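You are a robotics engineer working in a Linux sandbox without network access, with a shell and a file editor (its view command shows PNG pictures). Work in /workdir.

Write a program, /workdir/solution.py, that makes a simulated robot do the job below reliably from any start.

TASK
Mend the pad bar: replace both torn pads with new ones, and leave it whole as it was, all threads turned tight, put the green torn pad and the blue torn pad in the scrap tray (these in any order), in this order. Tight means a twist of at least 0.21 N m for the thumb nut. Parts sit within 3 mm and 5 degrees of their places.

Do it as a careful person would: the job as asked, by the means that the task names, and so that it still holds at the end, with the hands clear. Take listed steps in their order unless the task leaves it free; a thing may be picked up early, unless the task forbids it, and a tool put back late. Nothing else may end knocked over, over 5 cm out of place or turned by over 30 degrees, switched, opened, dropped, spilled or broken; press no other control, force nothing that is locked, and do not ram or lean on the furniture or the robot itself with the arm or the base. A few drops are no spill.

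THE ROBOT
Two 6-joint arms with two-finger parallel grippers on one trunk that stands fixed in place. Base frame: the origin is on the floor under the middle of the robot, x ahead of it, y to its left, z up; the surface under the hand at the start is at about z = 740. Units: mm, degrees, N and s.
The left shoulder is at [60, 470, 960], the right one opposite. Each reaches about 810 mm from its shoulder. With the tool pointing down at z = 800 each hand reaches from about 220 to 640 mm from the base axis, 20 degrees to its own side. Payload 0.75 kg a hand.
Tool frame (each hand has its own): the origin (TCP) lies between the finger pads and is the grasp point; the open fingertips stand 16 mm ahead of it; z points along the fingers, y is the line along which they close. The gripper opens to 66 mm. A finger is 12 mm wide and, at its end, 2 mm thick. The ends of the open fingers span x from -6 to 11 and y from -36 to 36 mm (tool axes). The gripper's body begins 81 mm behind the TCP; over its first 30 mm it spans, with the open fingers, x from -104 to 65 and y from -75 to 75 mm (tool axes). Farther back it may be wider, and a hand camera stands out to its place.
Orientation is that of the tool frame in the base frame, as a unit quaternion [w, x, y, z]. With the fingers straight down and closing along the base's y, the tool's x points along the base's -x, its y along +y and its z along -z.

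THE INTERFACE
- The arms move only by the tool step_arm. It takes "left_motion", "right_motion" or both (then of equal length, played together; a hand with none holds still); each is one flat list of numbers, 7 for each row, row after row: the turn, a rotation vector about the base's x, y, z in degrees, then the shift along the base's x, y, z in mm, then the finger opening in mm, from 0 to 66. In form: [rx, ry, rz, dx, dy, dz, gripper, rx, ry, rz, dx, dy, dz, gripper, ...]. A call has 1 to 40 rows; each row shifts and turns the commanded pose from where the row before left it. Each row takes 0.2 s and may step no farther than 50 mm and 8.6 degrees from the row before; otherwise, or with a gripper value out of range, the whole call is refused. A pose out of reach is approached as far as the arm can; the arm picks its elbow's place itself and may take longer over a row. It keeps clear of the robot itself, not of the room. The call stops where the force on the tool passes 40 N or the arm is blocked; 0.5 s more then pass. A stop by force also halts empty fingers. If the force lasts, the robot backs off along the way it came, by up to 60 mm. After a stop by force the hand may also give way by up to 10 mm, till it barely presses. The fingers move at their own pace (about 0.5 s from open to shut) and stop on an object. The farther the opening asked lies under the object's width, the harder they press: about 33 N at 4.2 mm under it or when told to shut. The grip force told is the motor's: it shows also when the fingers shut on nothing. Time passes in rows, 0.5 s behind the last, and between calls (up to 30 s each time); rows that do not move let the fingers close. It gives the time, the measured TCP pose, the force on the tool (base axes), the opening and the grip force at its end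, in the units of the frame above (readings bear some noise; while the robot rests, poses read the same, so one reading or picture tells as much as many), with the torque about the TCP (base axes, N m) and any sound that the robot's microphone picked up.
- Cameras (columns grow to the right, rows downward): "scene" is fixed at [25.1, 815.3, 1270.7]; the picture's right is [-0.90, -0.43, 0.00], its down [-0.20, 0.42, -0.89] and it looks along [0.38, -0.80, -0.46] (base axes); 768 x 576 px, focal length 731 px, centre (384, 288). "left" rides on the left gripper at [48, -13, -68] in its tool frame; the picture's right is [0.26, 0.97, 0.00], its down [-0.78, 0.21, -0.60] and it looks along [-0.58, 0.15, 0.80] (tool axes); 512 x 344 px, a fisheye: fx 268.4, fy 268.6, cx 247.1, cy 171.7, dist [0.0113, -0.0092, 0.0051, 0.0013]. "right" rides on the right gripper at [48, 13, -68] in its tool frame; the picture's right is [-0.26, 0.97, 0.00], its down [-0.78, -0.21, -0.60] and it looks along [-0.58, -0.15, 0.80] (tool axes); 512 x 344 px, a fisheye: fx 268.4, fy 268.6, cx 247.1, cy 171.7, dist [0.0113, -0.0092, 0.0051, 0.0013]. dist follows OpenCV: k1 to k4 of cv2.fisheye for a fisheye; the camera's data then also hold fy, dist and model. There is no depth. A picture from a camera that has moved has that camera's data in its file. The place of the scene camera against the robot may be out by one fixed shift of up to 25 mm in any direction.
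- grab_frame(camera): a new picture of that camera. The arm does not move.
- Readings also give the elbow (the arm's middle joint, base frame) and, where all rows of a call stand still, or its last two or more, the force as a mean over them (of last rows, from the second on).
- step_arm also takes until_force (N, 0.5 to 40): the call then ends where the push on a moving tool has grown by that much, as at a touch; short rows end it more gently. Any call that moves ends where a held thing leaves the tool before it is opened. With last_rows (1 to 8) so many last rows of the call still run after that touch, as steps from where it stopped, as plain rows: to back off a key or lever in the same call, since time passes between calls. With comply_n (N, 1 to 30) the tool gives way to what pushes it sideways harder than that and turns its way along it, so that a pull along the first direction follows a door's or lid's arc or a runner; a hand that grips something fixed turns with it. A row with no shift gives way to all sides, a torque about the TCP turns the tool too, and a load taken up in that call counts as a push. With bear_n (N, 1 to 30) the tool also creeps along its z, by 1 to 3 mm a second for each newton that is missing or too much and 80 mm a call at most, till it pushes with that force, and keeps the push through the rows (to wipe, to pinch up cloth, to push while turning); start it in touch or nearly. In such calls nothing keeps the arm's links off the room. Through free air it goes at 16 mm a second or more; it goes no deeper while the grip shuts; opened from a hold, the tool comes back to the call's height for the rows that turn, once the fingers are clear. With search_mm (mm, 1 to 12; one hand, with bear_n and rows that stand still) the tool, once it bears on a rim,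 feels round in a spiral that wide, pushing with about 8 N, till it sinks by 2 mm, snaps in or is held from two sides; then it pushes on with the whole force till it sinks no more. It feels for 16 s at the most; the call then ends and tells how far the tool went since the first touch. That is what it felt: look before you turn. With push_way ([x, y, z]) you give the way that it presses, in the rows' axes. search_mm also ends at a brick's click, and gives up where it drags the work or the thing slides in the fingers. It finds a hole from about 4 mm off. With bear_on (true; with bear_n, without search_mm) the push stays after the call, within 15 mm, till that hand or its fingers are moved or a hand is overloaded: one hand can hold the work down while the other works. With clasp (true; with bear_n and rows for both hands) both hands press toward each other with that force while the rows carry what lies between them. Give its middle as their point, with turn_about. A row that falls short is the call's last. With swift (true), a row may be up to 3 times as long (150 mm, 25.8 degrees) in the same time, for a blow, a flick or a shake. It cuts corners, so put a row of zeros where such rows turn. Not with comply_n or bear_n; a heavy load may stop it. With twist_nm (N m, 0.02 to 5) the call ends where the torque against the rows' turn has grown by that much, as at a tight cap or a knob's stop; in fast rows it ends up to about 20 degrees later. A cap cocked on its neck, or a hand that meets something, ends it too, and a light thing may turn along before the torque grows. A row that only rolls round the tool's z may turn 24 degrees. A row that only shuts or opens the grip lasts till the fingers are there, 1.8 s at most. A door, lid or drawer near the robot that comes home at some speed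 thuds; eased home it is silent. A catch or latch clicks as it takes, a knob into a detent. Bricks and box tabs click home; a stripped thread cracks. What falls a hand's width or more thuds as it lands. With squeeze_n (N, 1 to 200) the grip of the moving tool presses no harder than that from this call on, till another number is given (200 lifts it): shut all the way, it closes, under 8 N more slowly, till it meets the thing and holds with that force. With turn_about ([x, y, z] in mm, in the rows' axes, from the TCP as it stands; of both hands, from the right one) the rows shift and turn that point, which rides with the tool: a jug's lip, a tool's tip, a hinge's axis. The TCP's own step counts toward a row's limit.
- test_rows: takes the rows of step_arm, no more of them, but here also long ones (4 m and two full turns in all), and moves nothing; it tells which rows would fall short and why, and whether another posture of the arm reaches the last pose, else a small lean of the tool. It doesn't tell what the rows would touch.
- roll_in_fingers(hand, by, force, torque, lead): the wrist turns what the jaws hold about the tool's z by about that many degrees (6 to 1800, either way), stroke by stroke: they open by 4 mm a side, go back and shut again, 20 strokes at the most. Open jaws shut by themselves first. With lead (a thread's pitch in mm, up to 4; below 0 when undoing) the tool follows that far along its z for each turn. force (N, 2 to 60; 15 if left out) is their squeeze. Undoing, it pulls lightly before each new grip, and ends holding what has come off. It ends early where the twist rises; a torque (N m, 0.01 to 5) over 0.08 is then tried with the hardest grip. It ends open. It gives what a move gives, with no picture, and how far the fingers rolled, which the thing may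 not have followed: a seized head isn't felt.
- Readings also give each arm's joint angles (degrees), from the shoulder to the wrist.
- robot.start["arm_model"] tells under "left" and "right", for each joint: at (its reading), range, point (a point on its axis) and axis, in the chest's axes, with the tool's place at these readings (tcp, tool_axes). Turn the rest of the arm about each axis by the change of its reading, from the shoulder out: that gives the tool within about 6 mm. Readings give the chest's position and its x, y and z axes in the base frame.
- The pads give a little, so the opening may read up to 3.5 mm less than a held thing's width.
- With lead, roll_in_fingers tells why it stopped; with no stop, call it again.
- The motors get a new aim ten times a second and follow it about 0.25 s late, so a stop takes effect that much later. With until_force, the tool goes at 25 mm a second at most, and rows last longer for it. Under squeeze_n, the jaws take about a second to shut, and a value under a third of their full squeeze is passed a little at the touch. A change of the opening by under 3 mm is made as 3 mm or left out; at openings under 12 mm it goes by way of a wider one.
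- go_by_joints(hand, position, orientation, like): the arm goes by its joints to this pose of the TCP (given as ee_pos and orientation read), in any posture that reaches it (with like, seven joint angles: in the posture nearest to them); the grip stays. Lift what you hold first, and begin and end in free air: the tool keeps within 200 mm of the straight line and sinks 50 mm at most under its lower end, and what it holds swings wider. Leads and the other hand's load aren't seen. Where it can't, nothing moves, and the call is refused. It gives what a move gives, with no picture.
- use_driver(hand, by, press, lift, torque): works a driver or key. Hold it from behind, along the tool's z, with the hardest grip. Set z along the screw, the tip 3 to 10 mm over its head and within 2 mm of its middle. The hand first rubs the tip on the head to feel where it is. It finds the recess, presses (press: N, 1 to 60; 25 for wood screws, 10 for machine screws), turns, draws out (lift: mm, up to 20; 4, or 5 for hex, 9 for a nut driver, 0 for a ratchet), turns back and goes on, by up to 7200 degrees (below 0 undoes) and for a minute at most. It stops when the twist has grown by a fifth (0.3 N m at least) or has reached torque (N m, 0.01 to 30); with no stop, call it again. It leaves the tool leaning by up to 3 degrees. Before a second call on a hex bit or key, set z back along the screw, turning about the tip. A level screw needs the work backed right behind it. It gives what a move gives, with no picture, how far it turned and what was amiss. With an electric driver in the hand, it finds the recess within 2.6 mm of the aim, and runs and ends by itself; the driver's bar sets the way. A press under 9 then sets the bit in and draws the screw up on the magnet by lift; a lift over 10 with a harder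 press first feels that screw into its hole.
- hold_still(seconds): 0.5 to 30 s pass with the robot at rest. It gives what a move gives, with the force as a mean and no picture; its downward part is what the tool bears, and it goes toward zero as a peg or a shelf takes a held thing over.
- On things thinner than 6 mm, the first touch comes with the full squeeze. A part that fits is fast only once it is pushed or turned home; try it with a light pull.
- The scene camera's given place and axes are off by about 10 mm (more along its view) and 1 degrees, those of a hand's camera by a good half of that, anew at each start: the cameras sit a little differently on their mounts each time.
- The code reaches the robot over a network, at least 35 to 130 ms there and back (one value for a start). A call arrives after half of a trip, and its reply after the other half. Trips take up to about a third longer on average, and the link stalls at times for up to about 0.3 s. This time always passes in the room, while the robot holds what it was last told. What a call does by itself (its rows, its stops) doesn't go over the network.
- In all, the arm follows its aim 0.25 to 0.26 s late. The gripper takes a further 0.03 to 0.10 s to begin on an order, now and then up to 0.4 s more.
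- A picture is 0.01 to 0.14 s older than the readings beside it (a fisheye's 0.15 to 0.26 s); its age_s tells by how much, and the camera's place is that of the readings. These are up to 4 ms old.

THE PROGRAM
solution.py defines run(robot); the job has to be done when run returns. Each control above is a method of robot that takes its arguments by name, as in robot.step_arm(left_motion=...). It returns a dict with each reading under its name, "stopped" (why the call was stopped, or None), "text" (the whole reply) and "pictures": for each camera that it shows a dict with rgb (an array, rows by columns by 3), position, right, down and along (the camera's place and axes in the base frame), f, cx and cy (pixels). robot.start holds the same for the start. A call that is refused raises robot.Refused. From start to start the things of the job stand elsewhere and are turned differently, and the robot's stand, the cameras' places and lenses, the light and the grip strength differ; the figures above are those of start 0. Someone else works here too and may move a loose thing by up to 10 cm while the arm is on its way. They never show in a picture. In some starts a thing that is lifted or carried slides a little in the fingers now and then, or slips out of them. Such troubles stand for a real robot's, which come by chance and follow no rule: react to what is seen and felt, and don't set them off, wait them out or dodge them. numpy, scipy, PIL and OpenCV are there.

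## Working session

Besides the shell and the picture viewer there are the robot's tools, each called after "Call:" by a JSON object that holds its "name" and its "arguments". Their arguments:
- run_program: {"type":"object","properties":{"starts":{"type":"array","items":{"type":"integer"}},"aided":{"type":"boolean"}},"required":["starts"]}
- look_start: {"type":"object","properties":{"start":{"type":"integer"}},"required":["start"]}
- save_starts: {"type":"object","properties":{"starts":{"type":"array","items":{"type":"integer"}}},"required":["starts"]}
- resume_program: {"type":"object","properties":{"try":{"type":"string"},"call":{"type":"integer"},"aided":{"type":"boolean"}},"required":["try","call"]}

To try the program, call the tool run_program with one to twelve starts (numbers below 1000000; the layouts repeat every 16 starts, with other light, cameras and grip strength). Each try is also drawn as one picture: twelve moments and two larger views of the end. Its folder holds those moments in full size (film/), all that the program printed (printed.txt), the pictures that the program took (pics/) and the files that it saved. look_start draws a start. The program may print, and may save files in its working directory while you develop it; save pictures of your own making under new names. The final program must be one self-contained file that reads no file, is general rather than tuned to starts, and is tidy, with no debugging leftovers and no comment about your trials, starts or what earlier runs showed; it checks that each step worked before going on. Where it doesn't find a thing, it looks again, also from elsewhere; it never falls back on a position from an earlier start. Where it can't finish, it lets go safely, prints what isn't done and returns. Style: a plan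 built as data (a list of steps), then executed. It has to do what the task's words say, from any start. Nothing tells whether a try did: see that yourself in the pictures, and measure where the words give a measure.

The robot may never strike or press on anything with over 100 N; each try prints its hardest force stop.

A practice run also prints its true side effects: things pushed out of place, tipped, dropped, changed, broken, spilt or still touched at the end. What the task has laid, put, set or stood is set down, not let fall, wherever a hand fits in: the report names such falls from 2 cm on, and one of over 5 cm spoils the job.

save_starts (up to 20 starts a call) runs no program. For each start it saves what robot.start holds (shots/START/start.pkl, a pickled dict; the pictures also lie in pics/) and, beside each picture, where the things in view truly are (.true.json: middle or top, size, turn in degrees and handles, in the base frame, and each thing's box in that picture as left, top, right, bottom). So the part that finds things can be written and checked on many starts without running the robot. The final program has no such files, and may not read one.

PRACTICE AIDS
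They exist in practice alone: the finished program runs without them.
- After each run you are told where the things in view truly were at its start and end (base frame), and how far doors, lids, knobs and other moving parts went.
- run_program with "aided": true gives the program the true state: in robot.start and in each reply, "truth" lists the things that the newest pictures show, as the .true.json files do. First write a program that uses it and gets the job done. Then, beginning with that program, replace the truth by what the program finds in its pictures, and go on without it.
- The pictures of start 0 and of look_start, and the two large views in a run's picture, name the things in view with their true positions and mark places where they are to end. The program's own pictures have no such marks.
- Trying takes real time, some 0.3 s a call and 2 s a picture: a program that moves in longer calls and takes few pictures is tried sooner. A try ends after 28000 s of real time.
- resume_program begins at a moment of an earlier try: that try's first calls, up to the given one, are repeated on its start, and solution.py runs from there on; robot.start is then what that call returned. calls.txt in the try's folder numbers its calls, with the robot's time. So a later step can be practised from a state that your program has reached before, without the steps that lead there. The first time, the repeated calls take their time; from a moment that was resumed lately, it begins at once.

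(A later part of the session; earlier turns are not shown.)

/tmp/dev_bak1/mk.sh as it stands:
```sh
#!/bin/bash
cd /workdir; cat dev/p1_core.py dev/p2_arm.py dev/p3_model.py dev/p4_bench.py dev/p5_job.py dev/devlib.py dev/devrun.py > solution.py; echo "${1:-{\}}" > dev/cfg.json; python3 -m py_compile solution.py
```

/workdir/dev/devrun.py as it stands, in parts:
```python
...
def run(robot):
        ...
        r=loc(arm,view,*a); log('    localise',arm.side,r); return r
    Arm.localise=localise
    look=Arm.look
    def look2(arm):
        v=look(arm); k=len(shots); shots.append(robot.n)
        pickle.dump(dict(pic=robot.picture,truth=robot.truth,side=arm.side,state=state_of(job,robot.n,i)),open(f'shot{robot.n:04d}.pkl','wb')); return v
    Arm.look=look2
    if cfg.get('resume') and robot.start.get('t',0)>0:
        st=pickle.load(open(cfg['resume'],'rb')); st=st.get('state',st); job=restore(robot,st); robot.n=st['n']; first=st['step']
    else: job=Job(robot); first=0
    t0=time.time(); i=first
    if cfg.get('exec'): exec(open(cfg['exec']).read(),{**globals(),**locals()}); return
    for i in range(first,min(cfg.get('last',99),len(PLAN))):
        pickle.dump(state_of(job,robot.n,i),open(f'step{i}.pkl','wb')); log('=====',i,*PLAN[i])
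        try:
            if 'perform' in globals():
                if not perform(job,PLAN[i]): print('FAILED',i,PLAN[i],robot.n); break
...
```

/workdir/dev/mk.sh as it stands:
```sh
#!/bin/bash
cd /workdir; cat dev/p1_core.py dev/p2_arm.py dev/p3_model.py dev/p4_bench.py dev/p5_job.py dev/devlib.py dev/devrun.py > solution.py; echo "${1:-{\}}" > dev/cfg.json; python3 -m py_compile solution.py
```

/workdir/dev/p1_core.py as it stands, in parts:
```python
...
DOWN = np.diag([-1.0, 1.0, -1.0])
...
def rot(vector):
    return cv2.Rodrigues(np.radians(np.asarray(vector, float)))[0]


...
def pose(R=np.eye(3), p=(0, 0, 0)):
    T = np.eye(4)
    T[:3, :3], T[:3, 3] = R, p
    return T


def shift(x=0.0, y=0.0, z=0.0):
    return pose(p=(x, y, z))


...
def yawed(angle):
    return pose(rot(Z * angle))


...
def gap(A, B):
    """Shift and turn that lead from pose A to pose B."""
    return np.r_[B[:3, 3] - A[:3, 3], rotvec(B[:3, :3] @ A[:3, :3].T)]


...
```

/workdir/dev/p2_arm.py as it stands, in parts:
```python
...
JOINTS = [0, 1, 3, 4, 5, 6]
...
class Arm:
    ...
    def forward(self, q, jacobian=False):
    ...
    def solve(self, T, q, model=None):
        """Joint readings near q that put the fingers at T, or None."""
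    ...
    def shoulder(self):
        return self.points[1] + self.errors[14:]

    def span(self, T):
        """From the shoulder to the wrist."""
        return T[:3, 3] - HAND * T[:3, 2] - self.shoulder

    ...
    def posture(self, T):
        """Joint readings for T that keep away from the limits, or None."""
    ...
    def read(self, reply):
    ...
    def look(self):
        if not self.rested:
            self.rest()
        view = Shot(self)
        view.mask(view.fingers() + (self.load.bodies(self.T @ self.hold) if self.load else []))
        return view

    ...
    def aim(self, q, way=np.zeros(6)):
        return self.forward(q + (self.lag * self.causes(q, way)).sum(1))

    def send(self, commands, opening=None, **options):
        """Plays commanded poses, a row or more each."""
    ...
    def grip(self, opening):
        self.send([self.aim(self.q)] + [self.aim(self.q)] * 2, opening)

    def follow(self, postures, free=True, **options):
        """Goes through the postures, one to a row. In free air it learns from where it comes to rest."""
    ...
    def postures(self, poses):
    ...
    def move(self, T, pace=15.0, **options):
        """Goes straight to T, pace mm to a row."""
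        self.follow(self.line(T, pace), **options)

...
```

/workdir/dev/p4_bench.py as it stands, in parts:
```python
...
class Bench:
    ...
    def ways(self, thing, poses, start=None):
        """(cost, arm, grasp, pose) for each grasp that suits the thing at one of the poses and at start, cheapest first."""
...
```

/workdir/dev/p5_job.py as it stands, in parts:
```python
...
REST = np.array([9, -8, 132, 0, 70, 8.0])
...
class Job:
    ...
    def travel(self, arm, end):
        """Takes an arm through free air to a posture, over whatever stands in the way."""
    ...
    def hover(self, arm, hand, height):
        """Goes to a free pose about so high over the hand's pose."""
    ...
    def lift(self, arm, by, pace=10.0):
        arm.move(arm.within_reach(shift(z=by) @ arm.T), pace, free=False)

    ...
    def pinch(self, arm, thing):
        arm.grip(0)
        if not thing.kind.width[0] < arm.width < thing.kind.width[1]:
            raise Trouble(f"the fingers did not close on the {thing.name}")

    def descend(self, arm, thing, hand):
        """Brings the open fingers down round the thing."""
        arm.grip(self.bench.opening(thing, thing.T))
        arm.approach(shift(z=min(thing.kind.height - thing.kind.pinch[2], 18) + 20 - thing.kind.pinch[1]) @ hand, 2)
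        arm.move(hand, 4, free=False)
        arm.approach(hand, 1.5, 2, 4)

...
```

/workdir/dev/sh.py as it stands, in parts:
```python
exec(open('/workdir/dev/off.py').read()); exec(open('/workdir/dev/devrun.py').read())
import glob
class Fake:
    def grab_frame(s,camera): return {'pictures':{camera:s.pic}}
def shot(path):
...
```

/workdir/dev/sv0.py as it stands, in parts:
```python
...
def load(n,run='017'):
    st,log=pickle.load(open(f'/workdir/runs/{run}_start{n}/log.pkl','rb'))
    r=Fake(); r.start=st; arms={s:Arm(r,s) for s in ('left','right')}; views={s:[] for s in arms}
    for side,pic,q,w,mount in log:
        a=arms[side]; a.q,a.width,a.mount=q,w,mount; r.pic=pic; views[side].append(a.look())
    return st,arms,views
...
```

```bash
cd /workdir; for s in 34 36 39; do echo "--- $s"; sed -n '/===== 5/,$p' runs/026_start$s/log.txt | grep -v '^ *File\|^    [a-z~^]' | cut -c1-170 | head -24; done; echo; sed -n '/===== 8/,$p' runs/026_start44/log.txt | grep -v localise | cut -c1-200 | head -120
```

```text
--- 34
 234   412 ===== 5 remove plate
 238   428     localise left 2.10
 238   428     refit plate 0.00 216 0.85 [-0.05 -0.56  0.07  0.24  0.61  0.01]
 238   428 seat plate [-0.11 -0.54  0.07] 0.65
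 244   439 take plate left [ 2.56 -0.97  0.73 -0.12 -0.32 -0.01]
 249   446     refit plate 0.00 325 0.83 [ 1.75 -1.57  2.03  4.7  -0.14  0.61]
 249   446 hold plate [-1.38  1.74 -1.93 -0.13  4.69 -0.7 ]
 249   446     localise left 1.20
 250   448 TROUBLE the left arm stopped: the force on the tool passed its limit at 40 N (the readings are from after the stop)
 251   450 TROUBLE there is no place for the plate
 252   455 TROUBLE the left arm stopped: the held thing left the tool
 258   464     localise left None
 261   467     localise left None
 264   474     localise left 2.06
 264   474     find plate 0.45 28 0.06 [ 4.71  2.54  0.44 -0.01 -0.03  3.9 ]
 264   474 Traceback (most recent call last):
           ~~~~~~~^^^^^^^^^^^^^
SystemError: the plate is not found

--- 36
 234   415 ===== 5 remove plate
 238   432     localise left 0.74
 238   432     refit plate 0.00 270 0.87 [ 0.01 -0.65  0.32  0.36  0.37  0.07]
 238   432 seat plate [-0.02 -0.61  0.32] 0.52
 245   445 take plate left [ 0.71 -0.41  0.77 -0.22 -0.11 -0.39]
 247   451 TROUBLE the left arm stopped: the held thing left the tool
 253   459     localise left None
 256   464     localise left None
 259   471     localise left 0.74
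 259   471     find plate 0.47 4 0.01 [12.51 -2.77  0.38 -0.01 -0.05  1.38]
 259   471 Traceback (most recent call last):
           ~~~~~~~^^^^^^^^^^^^^
SystemError: the plate is not found

--- 39
 228   397 ===== 5 remove plate
 232   416     localise left 1.12
 232   416     refit plate 0.00 245 0.81 [-0.09  0.78 -0.   -0.14  0.02  0.01]
 232   416 seat plate [-0.09  0.77 -0.  ] 0.14
 236   424 take plate left [-0.4   1.07  1.73  0.15  0.13  0.1 ]
 238   429 TROUBLE the left arm stopped: the held thing left the tool
 244   440     localise left None
 247   445     localise left None
 250   452     localise left 1.27
 250   452     find plate 0.45 16 0.05 [ 0.87  1.71  0.12 -0.05  0.13 -2.28]
 250   452 Traceback (most recent call last):
           ~~~~~~~^^^^^^^^^^^^^
SystemError: the plate is not found


 291   485 ===== 8 fit new blue pad
 294   489     find new blue pad 0.62 136 0.96 [-0.48 -1.65 -1.65 -0.28 -0.17 -5.69]
 297   495 take new blue pad left [ 0.18 -0.62  1.47 -0.11 -0.23 -0.08]
 302   499     refit new blue pad 0.00 145 0.81 [ 1.15 -1.54 -2.58  0.11  0.82 -0.04]
 302   499 hold new blue pad [-0.89  0.2   3.04  0.65  0.48 -0.18]
 305   504     refit new blue pad 0.00 149 0.83 [ 0.05  0.13 -0.11  0.1  -0.23 -0.06]
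 305   504 hold new blue pad [ 0.17  0.09  0.06 -0.19  0.09  0.14]
 307   509 insert new blue pad [ 0.01 -0.26  5.85 -0.06 -0.36  0.01] [ 1.12 -1.88 -2.31 -0.09 -0.12 -0.1 ] [-8.7  6.8  7.3]
 308   509    in [ 1.5  -2.18 -2.21 -0.18 -0.21 -0.08] [ 2.8 -1.9  2. ]
 313   514     refit new blue pad 0.00 120 0.97 [ 0.59 -0.52 -1.42 -0.3   0.25  0.21]
 313   514 seat new blue pad [ 0.56 -0.56 -1.42] 0.39
 313   514 ===== 9 fit new green pad
 316   518     find new green pad 0.69 146 0.95 [ 1.03  1.01 -0.61  0.07  0.07  2.19]
 320   526 take new green pad left [-0.05 -0.49  0.14 -0.1  -0.13  0.03]
 325   530     refit new green pad 0.00 136 0.76 [-0.63 -0.06 -1.46  1.72 -0.22  0.16]
 325   530 hold new green pad [ 0.19 -0.55  1.47 -0.44  1.67 -0.21]
 328   535     refit new green pad 0.00 151 0.84 [-0.04  0.   -0.23  0.49  0.1  -0.02]
 328   535 hold new green pad [ 0.08 -0.04  0.23  0.08  0.5   0.01]
 333   545 insert new green pad [-2.02  1.05  5.24 -0.08  0.34  0.1 ] [ 0.   -0.22  1.44  0.08  0.31  0.31] [-11.5   7.2  15.9]
 336   547     refit new green pad 0.00 156 0.88 [ 0.01  0.02  0.08  1.04 -0.29  0.12]
 336   547 hold new green pad [ 0.15  0.06 -0.08 -0.35  1.02 -0.14]
 341   556 insert new green pad [ 0.73 -1.06  6.77  0.17 -0.04 -0.1 ] [ 0.03 -0.98 -1.81  0.11 -0.09 -0.08] [ 0.2 -0.9  8.1]
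 342   557    in [ 0.22 -0.99 -1.9   0.09 -0.17 -0.17] [ 0.7 -1.3  8.8]
 347   561     refit new green pad 0.00 134 0.86 [-0.51  0.05 -0.56  0.56  0.95 -0.2 ]
 347   561 seat new green pad [-0.63  0.13 -0.56] 1.10
 347   561 ===== 10 fit plate
 350   571     find plate 0.53 315 0.87 [ 0.62  1.19 -1.56 -0.61  0.43  0.55]
 354   578 take plate left [ 0.46  1.23 -0.46 -0.15 -0.14 -0.02]
 359   582     refit plate 0.00 375 0.85 [ 0.52  0.94 -1.71 -0.54  0.38 -0.08]
 359   582 hold plate [-1.    0.25  1.71  0.08  0.66  0.07]
 360   586 TROUBLE the left arm stopped: the held thing left the tool
 372   607     find plate 0.70 419 0.85 [ 3.23  0.96 -1.03 -0.95 -0.12 -0.3 ]
 375   614     find plate 0.52 281 0.84 [ 1.95  6.58 -1.73 -0.65  0.6  -2.55]
 381   625 take plate left [-0.29  0.23  1.12 -0.17 -0.36 -0.19]
 386   629     refit plate 0.00 379 0.85 [ 0.47  0.56 -1.8  -0.53  0.    0.26]
 386   629 hold plate [-0.71  0.12  1.79  0.41  0.33 -0.26]
 389   634     refit plate 0.00 354 0.80 [-0.03  0.02  0.01 -0.01  0.3   0.03]
 389   634 hold plate [-0.02  0.06 -0.01 -0.3  -0.01 -0.02]
 394   644 insert plate [ 1.36  1.02 46.87  0.23 -0.2   0.23] [ 0.83  0.65 36.73  0.13 -0.04  0.33] [2.3 0.5 3.8]
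 396   645     refit plate 0.00 345 0.82 [ 0.    0.06 -0.27 -3.57  0.02 -0.03]
 396   645 hold plate [ 0.26  0.02  0.26 -0.2   3.57  0.01]
 396   645    plate [ 0.35  0.72 35.34 -3.2  -0.05  0.02]
 399   648     refit plate 0.00 349 0.83 [-0.   -0.04  0.03  0.01 -0.17  0.01]
 399   648 hold plate [ 0.04 -0.01 -0.04  0.17 -0.   -0.02]
 404   656 insert plate [ 0.27  0.25 47.14 -0.06  0.22 -0.04] [-0.1   0.03 36.39  0.16 -0.26 -0.06] [2.5 0.1 1.7]
 406   657     refit plate 0.00 342 0.81 [ 0.03  0.05 -0.03 -0.04  0.29  0.  ]
 406   657 hold plate [-0.04 -0.    0.04 -0.29  0.02  0.02]
 406   657    plate [ 0.09  0.69 36.24  0.22 -0.1   0.03]
 407   660    in [-1.26  0.28  0.01  0.12  0.   -0.03] [-2.7  1.5  6.8]
 412   665     refit plate 0.00 256 0.85 [-0.62  0.6  -0.09 -0.17 -0.23  0.11]
 412   665 seat plate [-0.6   0.59 -0.09] 0.29
 412   665 ===== 11 fit left spacer
 415   673     find left spacer 0.66 43 0.91 [-0.44  0.25 -0.35  0.02  0.02  5.1 ]
 420   682 take left spacer left [-0.43 -0.36  1.99 -0.2   0.37 -0.04]
 425   686     refit left spacer 0.00 43 0.75 [-1.44 -0.32 -1.83  0.1  -1.24 -0.03]
 425   686 hold left spacer [ 0.33 -1.11  1.9  -1.1  -0.59  0.01]
 428   690     refit left spacer 0.00 38 0.68 [ 0.41 -0.61 -1.19 -0.06  0.35 -0.1 ]
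 428   690 hold left spacer [-0.74  0.01  1.17  0.32  0.15  0.1 ]
 433   699 insert left spacer [-1.11 -0.2  38.05  0.07  0.21 -0.02] [ 0.38 -1.6  34.52 -0.34 -0.07 -0.23] [-3.4  0.3 16.8]
 436   701     refit left spacer 0.00 35 0.62 [-0.02 -0.28 -0.09  0.07  0.28 -0.18]
 436   701 hold left spacer [-0.18 -0.2   0.09  0.19  0.21  0.18]
 439   707 insert left spacer [ 0.2  -0.17 39.11 -0.22  0.13 -0.19] [ 1.21 -0.39 28.43  0.15 -0.03 -0.21] [2.1 1.3 3.1]
 440   709    in [ 1.01 -0.58 -1.6  -0.09 -0.16 -0.48] [ 1.4 -2.4  5.2]
 445   714     refit left spacer 0.00 22 0.71 [-0.   -0.04 -0.39  0.09  0.14  0.03]
 445   714 seat left spacer [-0.03 -0.03 -0.39] 0.16
 445   714 ===== 12 fit right spacer
 448   718     find right spacer 0.60 38 0.79 [-0.19 -0.19 -0.6   0.02  0.01 -4.13]
 451   723 take right spacer left [-0.3   0.15  1.3  -0.19  0.16 -0.21]
 456   727     refit right spacer 0.00 34 0.56 [ 0.52 -1.37 -0.48  0.19 -0.47 -0.21]
 456   727 hold right spacer [-1.44 -0.22  0.51 -0.5  -0.09  0.22]
 459   732     refit right spacer 0.00 36 0.59 [-0.11 -0.01  0.24 -0.16  0.09 -0.12]
 459   732 hold right spacer [ 0.04 -0.13 -0.24  0.17 -0.08  0.13]
 464   741 insert right spacer [ 0.24 -0.02 37.57  0.02 -0.05  0.05] [ 0.7  -0.68 29.21 -0.15  0.06 -0.2 ] [ 1.7 -1.3  3.7]
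 465   743    in [ 0.68 -0.35 -1.22 -0.3   0.15 -0.07] [2.7 0.9 5.4]
 470   748     refit right spacer 0.00 13 0.39 [ 0.17 -0.28 -0.45  0.33  0.07 -0.01]
 470   748 ===== 13 fit right nut
 473   752     find right nut 0.73 57 0.79 [ 1.91 -1.15 -2.32  0.    0.02  2.47]
 478   761 take right nut left [-0.16  0.04  0.47  0.04 -0.01  0.02]
 483   765     refit right nut 0.00 57 0.65 [ -0.21  -1.23  -1.82  -0.71   0.44 -19.89]
 483   765 hold right nut [-0.5  -1.2   1.82  0.31  0.17 -0.1 ]
 486   769     refit right nut 0.00 54 0.63 [ -0.05   0.     0.07  -0.17  -0.03 -19.79]
 486   769 hold right nut [ 0.02 -0.04 -0.07 -0.02 -0.07 -0.21]
 490   777 insert right nut [ 0.31  0.1   7.33  0.11 -0.27  0.1 ] [-0.34 -0.47 -0.56 -0.05 -0.04 -0.09] [-2.6  1.3  7. ]
 491   778    in [-0.34 -0.47 -0.56 -0.05 -0.04 -0.09] [ 4.8 -5.6  9.8]
 496   782     refit right nut 0.00 58 0.76 [-0.45 -0.57 -0.47  0.2   0.16 -0.66]
 496   782 seat right nut [-0.49 -0.52 -0.47] 0.26
 496   782 ===== 14 tighten right nut
 499   789     refit right nut 0.00 61 0.75 [ -0.46  -0.51  -0.52  -0.15  -0.12 -19.6 ]
 499   789 seat right nut [-0.44 -0.55 -0.52] 0.19
 518   809 tighten 260 29.70 [ 0.29 -0.51 23.37] [0.1  0.17 0.14 0.18 0.14 0.14 0.16 0.18 0.24 0.16 0.2  0.14 0.19]
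 537   829 tighten 560 28.10 [ 0.72 -0.54 18.82] [0.13 0.09 0.12 0.12 0.16 0.11 0.15 0.2  0.16 0.23 0.23 0.2  0.22 0.2  0.21]
 556   848 tighten 860 29.00 [-0.44 -0.53 19.7 ] [0.08 0.13 0.1  0.15 0.11 0.1  0.16 0.16 0.12 0.19 0.21 0.19 0.19 0.16 0.19]
 575   868 tighten 1160 29.00 [-1.43  0.1  18.94] [0.18 0.14 0.09 0.12 0.14 0.11 0.13 0.1  0.17 0.18 0.18 0.2  0.21 0.16 0.17]
 594   888 tighten 1460 29.00 [-0.55 -0.25 20.25] [0.16 0.12 0.14 0.15 0.15 0.15 0.14 0.13 0.17 0.18 0.22 0.18 0.18 0.2  0.14]
 613   908 tighten 1760 27.40 [-2.34  0.22 14.56] [0.18 0.09 0.11 0.08 0.14 0.14 0.15 0.09 0.09 0.2  0.16 0.23 0.22 0.18 0.19]
 632   927 tighten 2060 29.00 [ 0.86 -0.65 17.66] [0.14 0.18 0.15 0.15 0.15 0.14 0.16 0.21 0.23 0.21 0.17 0.21 0.18 0.21 0.19]
 651   947 tighten 2360 27.60 [-1.91 -0.03 12.82] [0.15 0.13 0.13 0.15 0.16 0.21 0.14 0.2  0.23 0.21 0.28 0.26 0.3  0.27 0.68]
 656   952     refit right nut 0.00 50 0.68 [-0.44  0.13 -2.    0.27  0.15 -2.25]
 656   952 seat right nut [-0.47  0.2  -2.  ] 0.31
 656   952 ===== 15 fit left nut
 659   960     find left nut 0.36 0 0.00 [0. 0. 0. 0. 0. 0.]
 659   960     find left nut 0.74 45 0.76 [ 1.27 -1.26 -0.77 -0.05  0.02  1.21]
 662   963     find left nut 0.74 59 0.78 [-0.25 -0.25 -0.8   0.01 -0.01  1.04]
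 667   973 take left nut left [ 0.29 -0.13  0.48 -0.08  0.13 -0.35]
 672   977     refit left nut 0.00 57 0.67 [ -1.88  -0.61  -1.15  -0.52  -1.02 -19.94]
 672   977 hold left nut [-0.92 -1.47  1.22 -0.93 -0.02 -0.05]
 675   982     refit left nut 0.00 58 0.68 [ -0.13   0.02   0.11   0.76  -1.36 -19.53]
 675   982 hold left nut [ 0.02  0.1  -0.12 -0.63 -0.42 -0.4 ]
 680   992 insert left nut [ 0.01 -0.22  7.31 -0.12  0.1   0.04] [ 1.16 -1.04  1.41 -0.35 -0.32  0.13] [ 0.  -0.3 12.7]
 681   993    in [ 1.36 -1.16  1.32 -0.37 -0.4   0.03] [-0.6  0.9 13.7]
 686   998     refit left nut 0.00 2 0.03 [ 0.57 -0.42  2.27  0.19  0.2   0.23]
 686   998 ===== 16 tighten left nut
 689  1004     refit left nut 0.00 0 0.00 [ 0.23 -0.16 -1.01  0.08  0.12 -0.19]
 689  1004 TROUBLE the left nut is not on its stud
 695  1012     refit left nut 0.00 0 0.00 [0. 0. 0. 0. 0. 0.]
 695  1012 TROUBLE the left nut is not on its stud
 701  1020     refit left nut 0.00 0 0.00 [-0.14  0.08  0.52 -0.04 -0.07 -0.31]
 701  1020 TROUBLE the left nut is not on its stud
 707  1028     refit left nut 0.00 0 0.00 [ 0.12 -0.11 -0.65  0.05  0.06 -0.4 ]
 707  1028 TROUBLE the left nut is not on its stud
```

```bash
cd /workdir; grep -h "seat left spacer\|take left spacer\|hold left spacer" runs/026_start3[46789]/log.txt | head -20; for s in 34 36 39; do python3 - <<E
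import pickle,glob
f=sorted(glob.glob('/workdir/runs/026_start$s/shot*.pkl'))[-1]
print([t for t in pickle.load(open(f,'rb'))['truth'] if t['name']=='clamp plate'])
E
done; sed -n '/===== 8/,$p' runs/026_start37/log.txt | grep -v "localise\|refit" | cut -c1-200 | head -24;  sed -n '/===== 9/,$p' runs/026_start38/log.txt | grep -v "refit" | cut -c1-200 | head -14; grep -H "===== 5" runs/026*/log.txt runs/018*/log.txt
```

```text
 135   235 seat left spacer [ 0.19 -0.03 -0.88] 0.44
 138   240 take left spacer left [ 0.26 -0.38  0.89  0.09  0.07  0.26]
 143   247 hold left spacer [0.46 0.19 0.11 0.54 0.06 0.  ]
 146   250 hold left spacer [-0.96  0.02  1.21 -0.18  0.5  -0.17]
 139   246 seat left spacer [-0.13  0.05  0.62] 0.15
 142   252 take left spacer left [ 0.74 -0.22  0.71 -0.1  -0.05 -0.01]
 147   258 hold left spacer [-0.21  0.19 -0.08  0.76  0.15 -0.08]
 150   262 hold left spacer [ 0.03 -0.16 -0.06  0.25 -0.    0.17]
 133   228 seat left spacer [-0.05 -0.03  0.25] 0.20
 136   233 take left spacer left [-0.25  0.05  1.32 -0.01  0.19 -0.01]
 141   239 hold left spacer [-0.65  0.05  1.97  0.07  0.43 -0.24]
 144   243 hold left spacer [-0.29 -0.01  0.42  0.08  0.21 -0.08]
 132   228 seat left spacer [0.03 0.46 1.03] 0.54
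 135   234 take left spacer left [-0.58 -0.51  0.27 -0.07 -0.08 -0.18]
 140   240 hold left spacer [-0.73 -0.55  0.49 -0.   -0.06  0.08]
 143   244 hold left spacer [-0.1   0.04  0.42  0.03  0.01 -0.33]
 132   227 seat left spacer [-0.17  0.06  0.7 ] 0.26
 135   233 take left spacer left [-1.14 -0.23 -0.01  0.09 -0.18  0.  ]
 140   239 hold left spacer [ 1.16 -0.01 -0.42  0.62  0.09  0.24]
 143   243 hold left spacer [-0.25 -0.07  0.26  0.29  0.01 -0.03]
[{'name': 'clamp plate', 'centre': [479.0, 48.0, 796.0], 'size': [316.0, 54.0, 8.0], 'yaw': -87.0, 'tilt': 10, 'foot_top_z': [765.0, 827.0]}]
[{'name': 'clamp plate', 'centre': [434.0, 50.0, 791.0], 'size': [316.0, 54.0, 8.0], 'yaw': -90.0, 'tilt': 5, 'foot_top_z': [773.0, 808.0]}]
[{'name': 'clamp plate', 'centre': [385.0, 150.0, 790.0], 'size': [316.0, 54.0, 8.0], 'yaw': -90.0, 'tilt': 10, 'foot_top_z': [768.0, 811.0]}]
 303   520 ===== 8 fit new blue pad
 306   524     find new blue pad 0.70 121 0.80 [ 0.52 -0.82 -0.68 -0.14  0.17 -4.8 ]
 309   530 take new blue pad right [-0.67 -0.21 -0.28  0.08 -0.06  0.29]
 314   534 hold new blue pad [-2.03 -0.8   2.09  0.14  2.53 -0.35]
 317   542 hold new blue pad [-0.42  0.39  0.82 -1.81 -0.85 -0.44]
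 322   553 insert new blue pad [-0.4   1.08  7.88  0.01 -0.13  0.1 ] [ 0.2   2.73  1.67  0.55 -0.35  0.24] [-0.7 -0.2  5.8]
 325   555 hold new blue pad [ 0.05  0.01  0.05 -0.    0.16 -0.08]
 330   564 insert new blue pad [ 0.87  1.44  7.03  0.24 -0.37 -0.33] [ 0.74  2.04  0.53  0.49 -0.48 -0.03] [8.8 9.7 6.6]
 331   565    in [ 0.72  2.43  0.91  0.36 -0.37  0.04] [-4.5 -4.1  1.7]
 336   570 seat new blue pad [1.03 3.41 2.27] 6.00
 336   570 ===== 9 fit new green pad
 340   582     find new green pad 0.71 134 0.99 [ 0.02 -1.15 -1.18 -0.21 -0.1   1.63]
 343   588 take new green pad left [ 0.63  0.97  0.38  0.1   0.02 -0.24]
 348   592 hold new green pad [0.38 1.4  2.29 0.55 2.1  0.07]
 351   596 hold new green pad [-0.06  0.38  0.24 -1.14  0.1  -0.16]
 356   606 insert new green pad [-0.42  0.19  5.47  0.2  -0.01 -0.11] [ 0.12 -0.75 -2.12 -0.04 -0.15 -0.15] [0.1 0.1 5.6]
 357   606    in [ 0.23 -0.85 -2.12 -0.13 -0.17 -0.17] [-1.7  1.1  4.8]
 362   611 seat new green pad [-0.36 -0.36 -1.64] 0.81
 362   611 ===== 10 fit plate
 365   616     find plate 0.53 296 0.84 [ 1.22 -0.09 -0.16  0.08 -0.02 -1.12]
 368   621 take plate left [-0.21 -0.88  0.76  0.18  0.02 -0.22]
 373   625 hold plate [ 0.37 -0.18  0.16  0.16 -0.05 -0.1 ]
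 376   630 hold plate [0.09 0.04 0.   0.49 0.03 0.06]
 381   640 insert plate [-0.36 -0.36 45.26  0.15  0.07  0.09] [ 0.32 -1.8  35.38 -0.16  0.05 -0.04] [ 1.4 -1.9  0.2]
 321   556 ===== 9 fit new green pad
 324   562     localise left 0.93
 324   562     find new green pad 0.67 142 0.90 [ 0.38 -0.62  0.22 -0.17  0.04 -4.21]
 331   576 take new green pad left [ 8.89  0.39 27.77 -0.27 -0.01  0.6 ]
 332   578 TROUBLE the fingers did not close on the new green pad
 338   586     localise left 0.17
 338   586     find new green pad 0.68 118 0.98 [-0.44  0.86  0.3  -0.08  0.12 -3.86]
 345   603 take new green pad left [ 1.56  9.5  40.92  2.42  1.04  0.28]
 346   604 TROUBLE the fingers did not close on the new green pad
 352   613     localise left 1.15
 352   613     find new green pad 0.31 0 0.00 [0. 0. 0. 0. 0. 0.]
 352   613     find new green pad 0.42 0 0.00 [-0.47 -1.63  0.03  0.01 -0.   -0.95]
 355   617     localise left 1.58
 355   617     find new green pad 0.69 68 0.88 [ 1.31  0.36 -1.83 -0.08  0.05 -2.61]
runs/026_start34/log.txt: 234   412 ===== 5 remove plate
runs/026_start36/log.txt: 234   415 ===== 5 remove plate
runs/026_start37/log.txt: 232   400 ===== 5 remove plate
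runs/026_start38/log.txt: 228   400 ===== 5 remove plate
runs/026_start39/log.txt: 228   397 ===== 5 remove plate
runs/026_start44/log.txt: 226   383 ===== 5 remove plate
runs/018_start28/log.txt: 225   390 ===== 5 remove plate
runs/018_start31/log.txt: 228   397 ===== 5 remove plate
```

```bash
cd /workdir; python3 - <<'E'
import pickle,glob,cv2,numpy as np
ims=[]
for s,k in ((36,-1),(39,-1),(34,-1),(44,-1),(38,-1),(38,-5)):
    f=sorted(glob.glob(f'/workdir/runs/026_start{s}/shot*.pkl'))[k]
    ims.append(pickle.load(open(f,'rb'))['pic']['rgb'][...,::-1])
cv2.imwrite('/tmp/o.png',np.vstack([np.hstack(ims[:3]),np.hstack(ims[3:])]))
E
```

```text
(no output)
```

View /tmp/o.png

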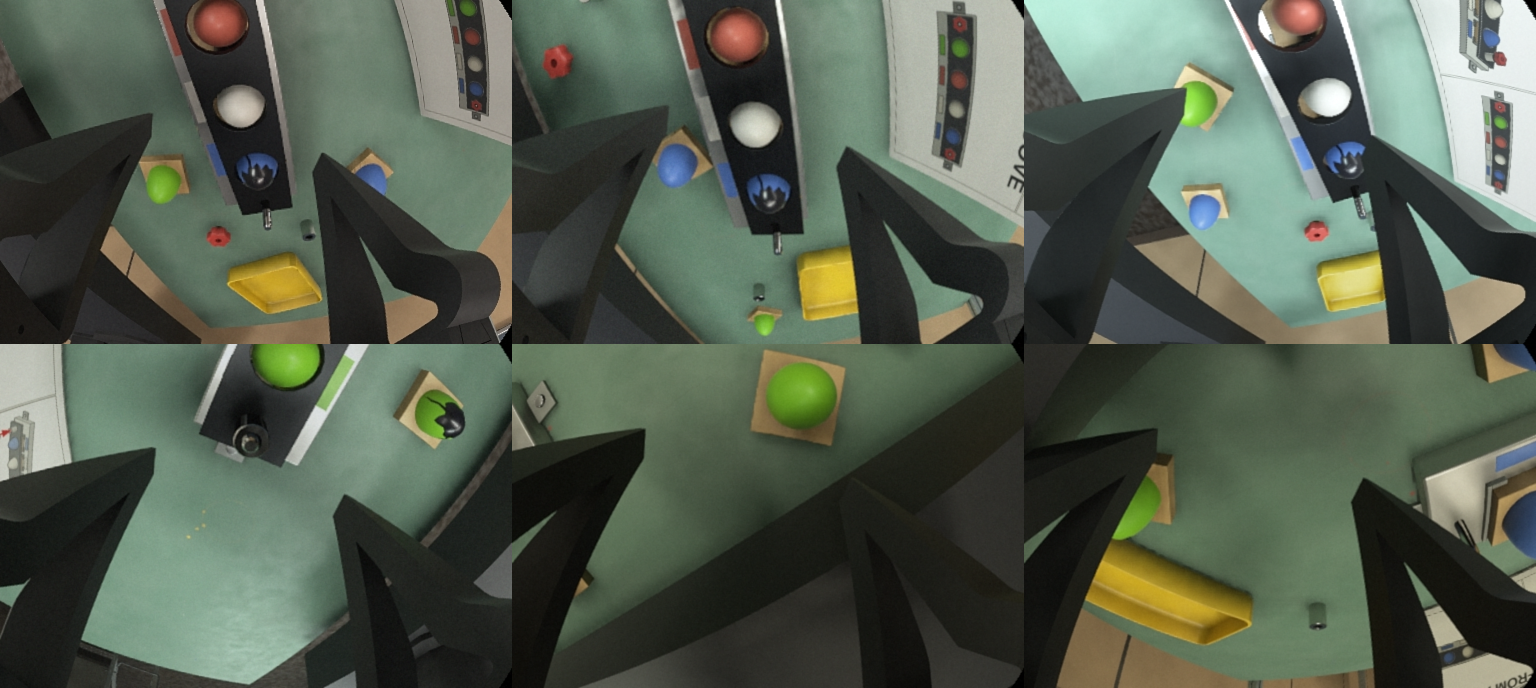

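```bash
cd /workdir; python3 - <<'E'
p='dev/devrun.py'; s=open(p).read()
s=s.replace("""        st=pickle.load(open(cfg['resume'],'rb')); st=st.get('state',st); job""","""        import glob
        sts=[pickle.load(open(f,'rb')) for g in cfg['resume'].split() for f in glob.glob('/workdir/runs/'+g+'.pkl')]; sts=[s.get('state',s) for s in sts]
        st=min(sts,key=lambda s:sum(abs(a['q']-np.array(robot.start[a['side']+'_joint angles'])[JOINTS]).sum() for a in s['arms'])); job""")
open(p,'w').write(s)
E
cat > dev/x2.py <<'E'
rng=np.random.default_rng(1)
th=job.things['plate']; B=job.bench
c,a,G,T=next(B.ways(th,[th.T]))
job.hover(a,T@G,50); job.look(a)
seat=B.seat(th)
def trial(mode,err):
    job.descend(a,th,shift(*err)@seat@G)
    e0=gap(seat@G,a.T)
    job.pinch(a,th); start=a.T; e1=gap(seat@G,start)
    a.load,a.hold=th,inv(start)@seat; th.firm=False
    H=24
    if mode=='plain': a.move(shift(z=H)@start,4,free=False)
    if mode=='centre':
        s=seat@inv(a.hold); s=shift(seat[0,3]+(start@shift(3.5,0,12))[0,3]*0-(start@shift(3.5,0,12))[0,3],0,0)@s
        a.move(shift(z=H)@s,4,free=False)
    if mode=='walk':
        a.follow(a.postures([shift(0,3.5*(1,1,-1,-1)[k%4],1.5*k)@start for k in range(1,H*2//3+1)]),free=False)
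    if mode=='xbias':
        a.follow(a.postures([shift(4,0,0)@start]*2+[shift(4,0,4*k)@start for k in range(1,H//4+1)]),free=False)
    e2=gap(seat@G,a.T); f=a.force
    job.look(a); P=gap(seat,a.T@a.hold)
    print(mode,'take',e0[[0,1,5]],'shut',e1[[0,1,5]],'top',e2[[0,1,2,5]],'plate',P[:4],f.round())
    a.move(shift(z=-3)@seat@G,3,free=False)
    th.T=seat; a.grip(66); a.load=None; a.move(shift(z=30)@a.T,6,free=False)
for k in range(5):
  err=np.r_[rng.normal(0,1,2),0]
  for mode in ('plain','walk','xbias'):
    try: trial(mode,err)
    except Trouble as e:
        print(mode,e); a.load=None; a.grip(66); job.lift(a,30); a.look(); t=[t for t in robot.truth if t['name']=='clamp plate'][0]; print(t)
        if t['centre'][2]>777: raise SystemExit
E
dev/mk.sh '{"resume":"026_start*/step5","exec":"/workdir/dev/x2.py"}'
```

```text
(no output)
```

Call:
{"name": "resume_program", "arguments": {"try": "026_start36", "call": 234, "aided": true}}

```text
start 36: the program ran to its end; ended at 681 s after 174 calls; force stops 0; side effects: none; picture: runs/027_start36/film.png
truly, at the start (base frame, mm): silicone pad middle [329.0, -63.0, 763.0], turned 80.0 degrees; silicone pad middle [435.0, 82.0, 783.0], turned -90.0 degrees; silicone pad middle [435.0, 18.0, 783.0], turned -90.0 degrees; silicone pad middle [555.0, -112.0, 763.0], turned -47.0 degrees; clamp plate middle [435.0, 50.0, 776.0], turned -90.0 degrees; steel spacer middle [435.0, 192.0, 792.0], turned -90.0 degrees; steel spacer middle [435.0, -92.0, 792.0], turned -90.0 degrees; thumb nut middle [435.0, 192.0, 813.0], turned -90.0 degrees; thumb nut middle [435.0, -92.0, 813.0], turned -90.0 degrees; torn pad middle [435.0, 146.0, 783.0], turned -90.0 degrees; torn pad middle [435.0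, -46.0, 783.0], turned -90.0 degrees; scrap tray top [418.0, -342.0, 744.0], turned 105.0 degrees; scrap tray middle [418.0, -342.0, 755.0], turned 105.0 degrees; pad bar leaflet middle [650.0, 185.0, 873.0], turned -73.0 degrees
truly, at the end (base frame, mm): silicone pad middle [329.0, -63.0, 763.0], turned 80.0 degrees; silicone pad middle [435.0, 82.0, 783.0], turned -90.0 degrees; silicone pad middle [435.0, 18.0, 783.0], turned -90.0 degrees; silicone pad middle [555.0, -112.0, 763.0], turned -47.0 degrees; clamp plate middle [436.0, 49.0, 776.0], turned -90.0 degrees; steel spacer middle [328.0, 187.0, 752.0], turned -90.0 degrees; steel spacer middle [478.0, -190.0, 752.0], turned -89.0 degrees; thumb nut middle [387.0, 291.0, 749.0], turned -20.0 degrees; thumb nut middle [359.0, -175.0, 749.0], turned 45.0 degrees; torn pad middle [435.0, 146.0, 783.0], turned -90.0 degrees; torn pad middle [435.0, -46.0, 783.0], turned -90.0 degrees; scrap tray top [418.0, -342.0, 744.0], turned 105.0 degrees; scrap tray middle [418.0, -342.0, 755.0], turned 105.0 degrees; pad bar leaflet middle [650.0, 185.0, 873.0], turned -73.0 degrees
plain take [0.12 1.57 0.03] shut [-0.67  1.87 -0.04] top [-0.95  2.45  7.05 -0.05] plate [-0.81 -0.97  8.77  2.83] [ 11. -11. -12.]
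walk take [-0.25  1.48 -0.06] shut [-0.46  1.5  -0.08] top [-0.96  2.67 16.38 -0.09] plate [-0.75 -0.02 17.54  1.29] [ 16. -20.  -8.]
xbias take [-1.55  1.43 -0.05] shut [-0.56  1.43 -0.01] top [-0.35  1.89  5.01 -0.29] plate [-0.32 -1.52  7.82  1.69] [  4.  -5. -10.]
plain take [ 0.24 -0.69 -0.11] shut [ 0.23 -0.8  -0.06] top [-0.95 -0.53  7.11  0.07] plate [-0.76 -2.16  7.34  3.14] [  8.  -8. -11.]
walk take [ 0.56 -2.11  0.28] shut [ 0.15 -1.9   0.32] top [-0.99 -1.81 17.83  0.2 ] plate [-0.81  1.14 17.26  1.42] [ 17. -20.  -8.]
xbias take [-0.88  0.04  0.06] shut [-0.5  -0.35  0.16] top [-0.12 -0.3   5.3   0.07] plate [-0.52 -1.93  8.6   2.26] [  2.  -6. -11.]
plain take [1.2  0.91 0.18] shut [-0.08  0.49  0.26] top [-0.9   0.8  11.12  0.3 ] plate [-0.94 -0.8  10.63  3.52] [  7.  -6. -12.]
walk take [0.89 1.2  0.16] shut [0.47 0.92 0.07] top [-1.2   2.09 13.01  0.08] plate [-0.95 -0.39 13.6   0.91] [ 16. -20.  -8.]
xbias take [ 2.27  0.21 -0.02] shut [0.3  0.21 0.08] top [-0.52  1.39 10.06  0.07] plate [-1.01  0.01  8.47  1.05] [ 5. -7. -9.]
plain take [-1.06 -0.16 -0.02] shut [-0.96 -0.16 -0.08] top [-1.06 -0.26  8.02 -0.  ] plate [-0.7  -1.98  8.94  2.  ] [  7.  -8. -12.]
walk take [-0.64 -0.49 -0.16] shut [-0.64 -0.58 -0.16] top [-1.15  0.92 14.89 -0.14] plate [-0.66  0.05 14.16  0.97] [ 17. -20.  -7.]
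xbias take [ 0.08 -0.16 -0.07] shut [-0.23 -0.24 -0.1 ] top [ 0.18  0.81 10.83 -0.23] plate [ 0.09  0.26 10.2   0.77] [ 8. -8. -8.]
plain take [ 0.88 -0.29 -0.13] shut [ 0.49  0.01 -0.04] top [-0.81  0.42 10.18 -0.14] plate [-0.73 -1.    9.3   3.66] [ 11. -13. -12.]
walk take [-0.05  0.92 -0.03] shut [ 0.16  0.6  -0.03] top [-0.88  1.41 13.4  -0.19] plate [-0.74 -0.13 13.46  0.53] [ 16. -18.  -6.]
xbias take [ 1.17  0.25 -0.  ] shut [0.16 0.66 0.04] top [-0.24  1.32  7.2   0.2 ] plate [-0.16 -1.08  8.35  0.94] [ 4. -6. -9.]
```

```bash
cd /workdir; cat > dev/x3.py <<'E'
rng=np.random.default_rng(1)
th=job.things['plate']; B=job.bench
c,a,G,T=next(B.ways(th,[th.T]))
job.hover(a,T@G,50); job.look(a)
seat=B.seat(th)
def sample():
    r=robot.last; J=a.forward(a.q,True)[1]; s=a.side
    tau=J[:3].T@np.array(r[s+'_force'])*180/np.pi/1000+J[3:].T@np.array(r[s+'_moment'])
    qc=a.solve(a.command,a.q,a.forward); return qc-a.q,tau,J[2]
rows=[]; q0=a.q.copy()
for k in range(30):
    a.send([a.aim(q0,rng.uniform(-1,1,6))]); a.send([a.command]*3); rows.append(sample())
E,Tq,L=map(np.array,zip(*rows))
for j in range(6):
    p=np.polyfit(E[:,j],Tq[:,j],1); print(j,'K',p,'zero at',-p[1]/p[0],'lever',L[0,j],'res',np.std(np.polyval(p,E[:,j])-Tq[:,j]))
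print(a.lag)
# free-air lag with and without the plate
def cycle(tag):
    T0=shift(z=70)@seat@G; out=[]
    for k in range(6):
        a.move(shift(z=(25,0)[k%2])@T0,5,free=False); a.send([a.command]*3); out.append(np.r_[sample()[0],sample()[1],a.force])
    print(tag,np.mean(out,0))
cycle('empty')
job.descend(a,th,seat@G); job.pinch(a,th); start=a.T
a.load,a.hold=th,inv(start)@seat; th.firm=False
out=a.span(start)*(1,1,0); out/=norm(out)
for k in range(1,5):
    a.move(shift(*out*6+Z*k*15)@start,3,free=False); job.look(a); print(k,gap(start,a.T),gap(seat,a.T@a.hold),a.force)
a.move(shift(z=90)@start,3,free=False)
cycle('plate')
E
dev/mk.sh '{"resume":"026_start*/step5","exec":"/workdir/dev/x3.py"}'
```

```text
(no output)
```

Call:
{"name": "resume_program", "arguments": {"try": "026_start36", "call": 234, "aided": true}}

```text
start 36: the program ran to its end; ended at 550 s after 107 calls; force stops 0; side effects: pb plate is still touched; picture: runs/028_start36/film.png
truly, at the start (base frame, mm): silicone pad middle [329.0, -63.0, 763.0], turned 80.0 degrees; silicone pad middle [435.0, 82.0, 783.0], turned -90.0 degrees; silicone pad middle [435.0, 18.0, 783.0], turned -90.0 degrees; silicone pad middle [555.0, -112.0, 763.0], turned -47.0 degrees; clamp plate middle [435.0, 50.0, 776.0], turned -90.0 degrees; steel spacer middle [435.0, 192.0, 792.0], turned -90.0 degrees; steel spacer middle [435.0, -92.0, 792.0], turned -90.0 degrees; thumb nut middle [435.0, 192.0, 813.0], turned -90.0 degrees; thumb nut middle [435.0, -92.0, 813.0], turned -90.0 degrees; torn pad middle [435.0, 146.0, 783.0], turned -90.0 degrees; torn pad middle [435.0, -46.0, 783.0], turned -90.0 degrees; scrap tray top [418.0, -342.0, 744.0], turned 105.0 degrees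; scrap tray middle [418.0, -342.0, 755.0], turned 105.0 degrees; pad bar leaflet middle [650.0, 185.0, 873.0], turned -73.0 degrees
truly, at the end (base frame, mm): silicone pad middle [329.0, -63.0, 763.0], turned 80.0 degrees; silicone pad middle [435.0, 82.0, 783.0], turned -90.0 degrees; silicone pad middle [435.0, 18.0, 783.0], turned -90.0 degrees; silicone pad middle [555.0, -112.0, 763.0], turned -47.0 degrees; clamp plate middle [435.0, 50.0, 844.0], turned -90.0 degrees; steel spacer middle [328.0, 187.0, 752.0], turned -90.0 degrees; steel spacer middle [478.0, -190.0, 752.0], turned -89.0 degrees; thumb nut middle [387.0, 291.0, 749.0], turned -20.0 degrees; thumb nut middle [359.0, -175.0, 749.0], turned 45.0 degrees; torn pad middle [435.0, 146.0, 783.0], turned -90.0 degrees; torn pad middle [435.0, -46.0, 783.0], turned -90.0 degrees; scrap tray top [418.0, -342.0, 744.0], turned 105.0 degrees; scrap tray middle [418.0, -342.0, 755.0], turned 105.0 degrees; pad bar leaflet middle [650.0, 185.0, 873.0], turned -73.0 degrees
0 K [-0.7  0. ] zero at 0.005957627165840637 lever -0.0 res 0.20615133811098416
1 K [0.7  0.82] zero at -1.1690470423894088 lever -9.833461802966578 res 0.9813476485298664
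2 K [0.28 0.74] zero at -2.6546853222698537 lever -5.108426659687897 res 2.0080088408858727
3 K [-0.22 -0.01] zero at -0.05980374483482421 lever 0.10701715624820492 res 0.10576041393397488
4 K [-3.71  1.03] zero at 0.2778487473244096 lever 0.018187070949158463 res 1.2073693254688087
5 K [0.03 0.01] zero at -0.20299892715553447 lever 2.3088735373117577e-06 res 0.06215805762381171
[[-0.2   0.    0.26]
 [ 0.14  0.1   0.39]
 [-0.26  0.11  0.25]
 [-0.08 -0.    0.12]
 [ 0.28  0.04  0.05]
 [ 0.22  0.    0.13]]
empty [-0.11 -1.35 -0.89 -0.04  0.12  0.2   0.3   0.7  -0.14  0.11 -0.56 -0.01  1.37 -2.3  -1.7 ]
1 [ 1.32 -0.8   9.13  0.65  0.61  0.04] [ 0.68 -1.13  9.73  0.8   1.56  0.1 ] [ 2.  -2.2  1.5]
2 [ 1.01 -0.91 21.84  1.3   1.29  0.05] [ 0.18 -1.65 22.23  1.15  1.68  0.12] [-1.9  2.6 -1.6]
3 [ 1.47 -1.11 28.8   1.16  1.26  0.01] [ 0.65 -1.83 29.19  0.93  1.61  0.09] [-4.   2.7 -1.6]
4 [ 1.53 -2.05 44.99  1.02  1.18 -0.04] [ 0.74 -2.73 45.28  0.75  1.28  0.03] [-2.3  1.9 -0.6]
plate [ 0.22 -2.25 -0.85 -0.12  0.03  0.34 -0.15  1.81 -0.6  -0.02 -1.63  0.03  5.48 -5.83 -4.65]
```

```bash
cd /workdir; cat > dev/x3.py <<'E'
th=job.things['plate']; B=job.bench
c,a,G,T=next(B.ways(th,[th.T]))
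job.hover(a,T@G,50); job.look(a)
seat=B.seat(th)
def cycle(tag):
  res=[]
  for d in ((0,0,0),(-60,130,0),(-110,220,0)):
    q=a.posture(shift(*d)@shift(z=120)@seat@G); job.travel(a,q); out=[]
    for s in (1,-1,1,-1):
        w=s*np.array([1,1,-1,1,1,1])
        a.send([a.forward(q+w*k) for k in (1.5,3,3,2.5,2,1.5,1,.75,.5,.25,0)]); out.append(q-a.q)
    out=np.array(out); print(tag,'lag',out.mean(0),'band',(out[0]+out[2]-out[1]-out[3])/4,'lever',a.forward(q,True)[1][2]); res.append(out.mean(0))
  return np.array(res)
e=cycle('empty')
job.hover(a,T@G,50); job.look(a)
job.descend(a,th,seat@G); job.pinch(a,th); start=a.T
a.load,a.hold=th,inv(start)@seat; th.firm=False
out=a.span(start)*(1,1,0); out/=norm(out)
a.move(shift(*out*6+Z*15)@start,3,free=False); a.move(shift(*out*6+Z*75)@start,3,free=False)
print(cycle('plate')-e)
E
dev/mk.sh '{"resume":"026_start*/step5","exec":"/workdir/dev/x3.py"}'
```

```text
(no output)
```

Call:
{"name": "resume_program", "arguments": {"try": "026_start36", "call": 234, "aided": true}}

```text
start 36: the program ran to its end; ended at 530 s after 44 calls; force stops 0; side effects: pb plate is still touched; picture: runs/029_start36/film.png
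truly, at the start (base frame, mm): silicone pad middle [329.0, -63.0, 763.0], turned 80.0 degrees; silicone pad middle [435.0, 82.0, 783.0], turned -90.0 degrees; silicone pad middle [435.0, 18.0, 783.0], turned -90.0 degrees; silicone pad middle [555.0, -112.0, 763.0], turned -47.0 degrees; clamp plate middle [435.0, 50.0, 776.0], turned -90.0 degrees; steel spacer middle [435.0, 192.0, 792.0], turned -90.0 degrees; steel spacer middle [435.0, -92.0, 792.0], turned -90.0 degrees; thumb nut middle [435.0, 192.0, 813.0], turned -90.0 degrees; thumb nut middle [435.0, -92.0, 813.0], turned -90.0 degrees; torn pad middle [435.0, 146.0, 783.0], turned -90.0 degrees; torn pad middle [435.0, -46.0, 783.0], turned -90.0 degrees; scrap tray top [418.0, -342.0, 744.0], turned 105.0 degrees; scrap tray middle [418.0, -342.0, 755.0], turned 105.0 degrees; pad bar leaflet middle [650.0, 185.0, 873.0], turned -73.0 degrees
truly, at the end (base frame, mm): silicone pad middle [329.0, -63.0, 763.0], turned 80.0 degrees; silicone pad middle [435.0, 82.0, 783.0], turned -90.0 degrees; silicone pad middle [435.0, 18.0, 783.0], turned -90.0 degrees; silicone pad middle [555.0, -112.0, 763.0], turned -47.0 degrees; clamp plate middle [320.0, 276.0, 889.0], turned -90.0 degrees; steel spacer middle [328.0, 187.0, 752.0], turned -90.0 degrees; steel spacer middle [478.0, -190.0, 752.0], turned -89.0 degrees; thumb nut middle [387.0, 291.0, 749.0], turned -20.0 degrees; thumb nut middle [359.0, -175.0, 749.0], turned 45.0 degrees; torn pad middle [435.0, 146.0, 783.0], turned -90.0 degrees; torn pad middle [435.0, -46.0, 783.0], turned -90.0 degrees; scrap tray top [418.0, -342.0, 744.0], turned 105.0 degrees; scrap tray middle [418.0, -342.0, 755.0], turned 105.0 degrees; pad bar leaflet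 middle [650.0, 185.0, 873.0], turned -73.0 degrees
empty lag [-0.11 -1.22 -0.81  0.08  0.11  0.  ] band [-0.32 -1.05  0.68 -0.17 -0.37 -0.2 ] lever [-0.   -9.84 -5.21  0.1   0.03 -0.  ]
empty lag [-0.13 -0.84 -0.67  0.08  0.05  0.04] band [-0.35 -0.83  0.59 -0.14 -0.41 -0.18] lever [-0.   -7.48 -4.8   0.08  0.02  0.  ]
empty lag [-0.1  -0.47 -0.61  0.01 -0.04  0.22] band [-0.21 -0.54  0.4  -0.24 -0.08 -0.08] lever [-0.   -5.8  -4.53  0.07  0.02  0.  ]
plate lag [-0.25 -1.51 -1.06  0.29  0.18 -0.04] band [-0.31 -0.96  0.3  -0.16 -0.03 -0.1 ] lever [-0.   -9.84 -5.21  0.1   0.03 -0.  ]
plate lag [-0.13 -0.98 -0.85  0.02 -0.    0.01] band [-0.33 -0.69  0.29 -0.15 -0.03 -0.32] lever [-0.   -7.48 -4.8   0.08  0.03  0.  ]
plate lag [-0.34 -0.53 -0.84  0.23 -0.02 -0.23] band [-0.23 -0.66  0.49 -0.17 -0.16 -0.15] lever [-0.   -5.8  -4.53  0.07  0.03  0.  ]
[[-0.14 -0.29 -0.25  0.21  0.07 -0.04]
 [-0.   -0.14 -0.18 -0.07 -0.05 -0.04]
 [-0.24 -0.06 -0.23  0.22  0.02 -0.46]]
```

```bash
cd /workdir; cat > dev/x4.py <<'E'
rng=np.random.default_rng(1); data=[]
def rec(a,tag,q0):
    qc=a.solve(a.command,a.q,a.forward); data.append((a.side,tag,q0.copy(),a.q.copy(),qc,a.forward(a.q,True)[1][2]))
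for a in job.arms: a.follow(list(np.linspace(a.q,REST,14)[1:]))
for a in job.arms:
  for k in range(14):
    r=rng.uniform(280,585); h=-a.outward*rng.uniform(50,75)
    T=shift(*(a.shoulder[:2]+r*rot(Z*h)[:2,0]),rng.uniform(850,860))@yawed(h+rng.uniform(-60,60))@pose(DOWN)
    if T[0,3]>420 or norm(T[:2,3])<290: T[0,3]=np.clip(T[0,3],300,420)
    q=a.posture(T)
    if q is None: continue
    q0=a.q; a.follow(list(np.linspace(a.q,q,int(abs(q-a.q).max()/6)+3)[1:]),free=False); rec(a,'travel',q0)
    for dz,pace in ((24,3),(0,3),(24,8),(0,8),(12,1.5),(0,1.5)):
        q0=a.q; a.move(shift(z=dz)@T,pace,free=False); rec(a,f'{pace}',q0)
  a.follow(list(np.linspace(a.q,REST,14)[1:]),free=False)
pickle.dump(data,open('lag.pkl','wb'))
E
dev/mk.sh '{"exec":"/workdir/dev/x4.py"}'
```

```text
(no output)
```

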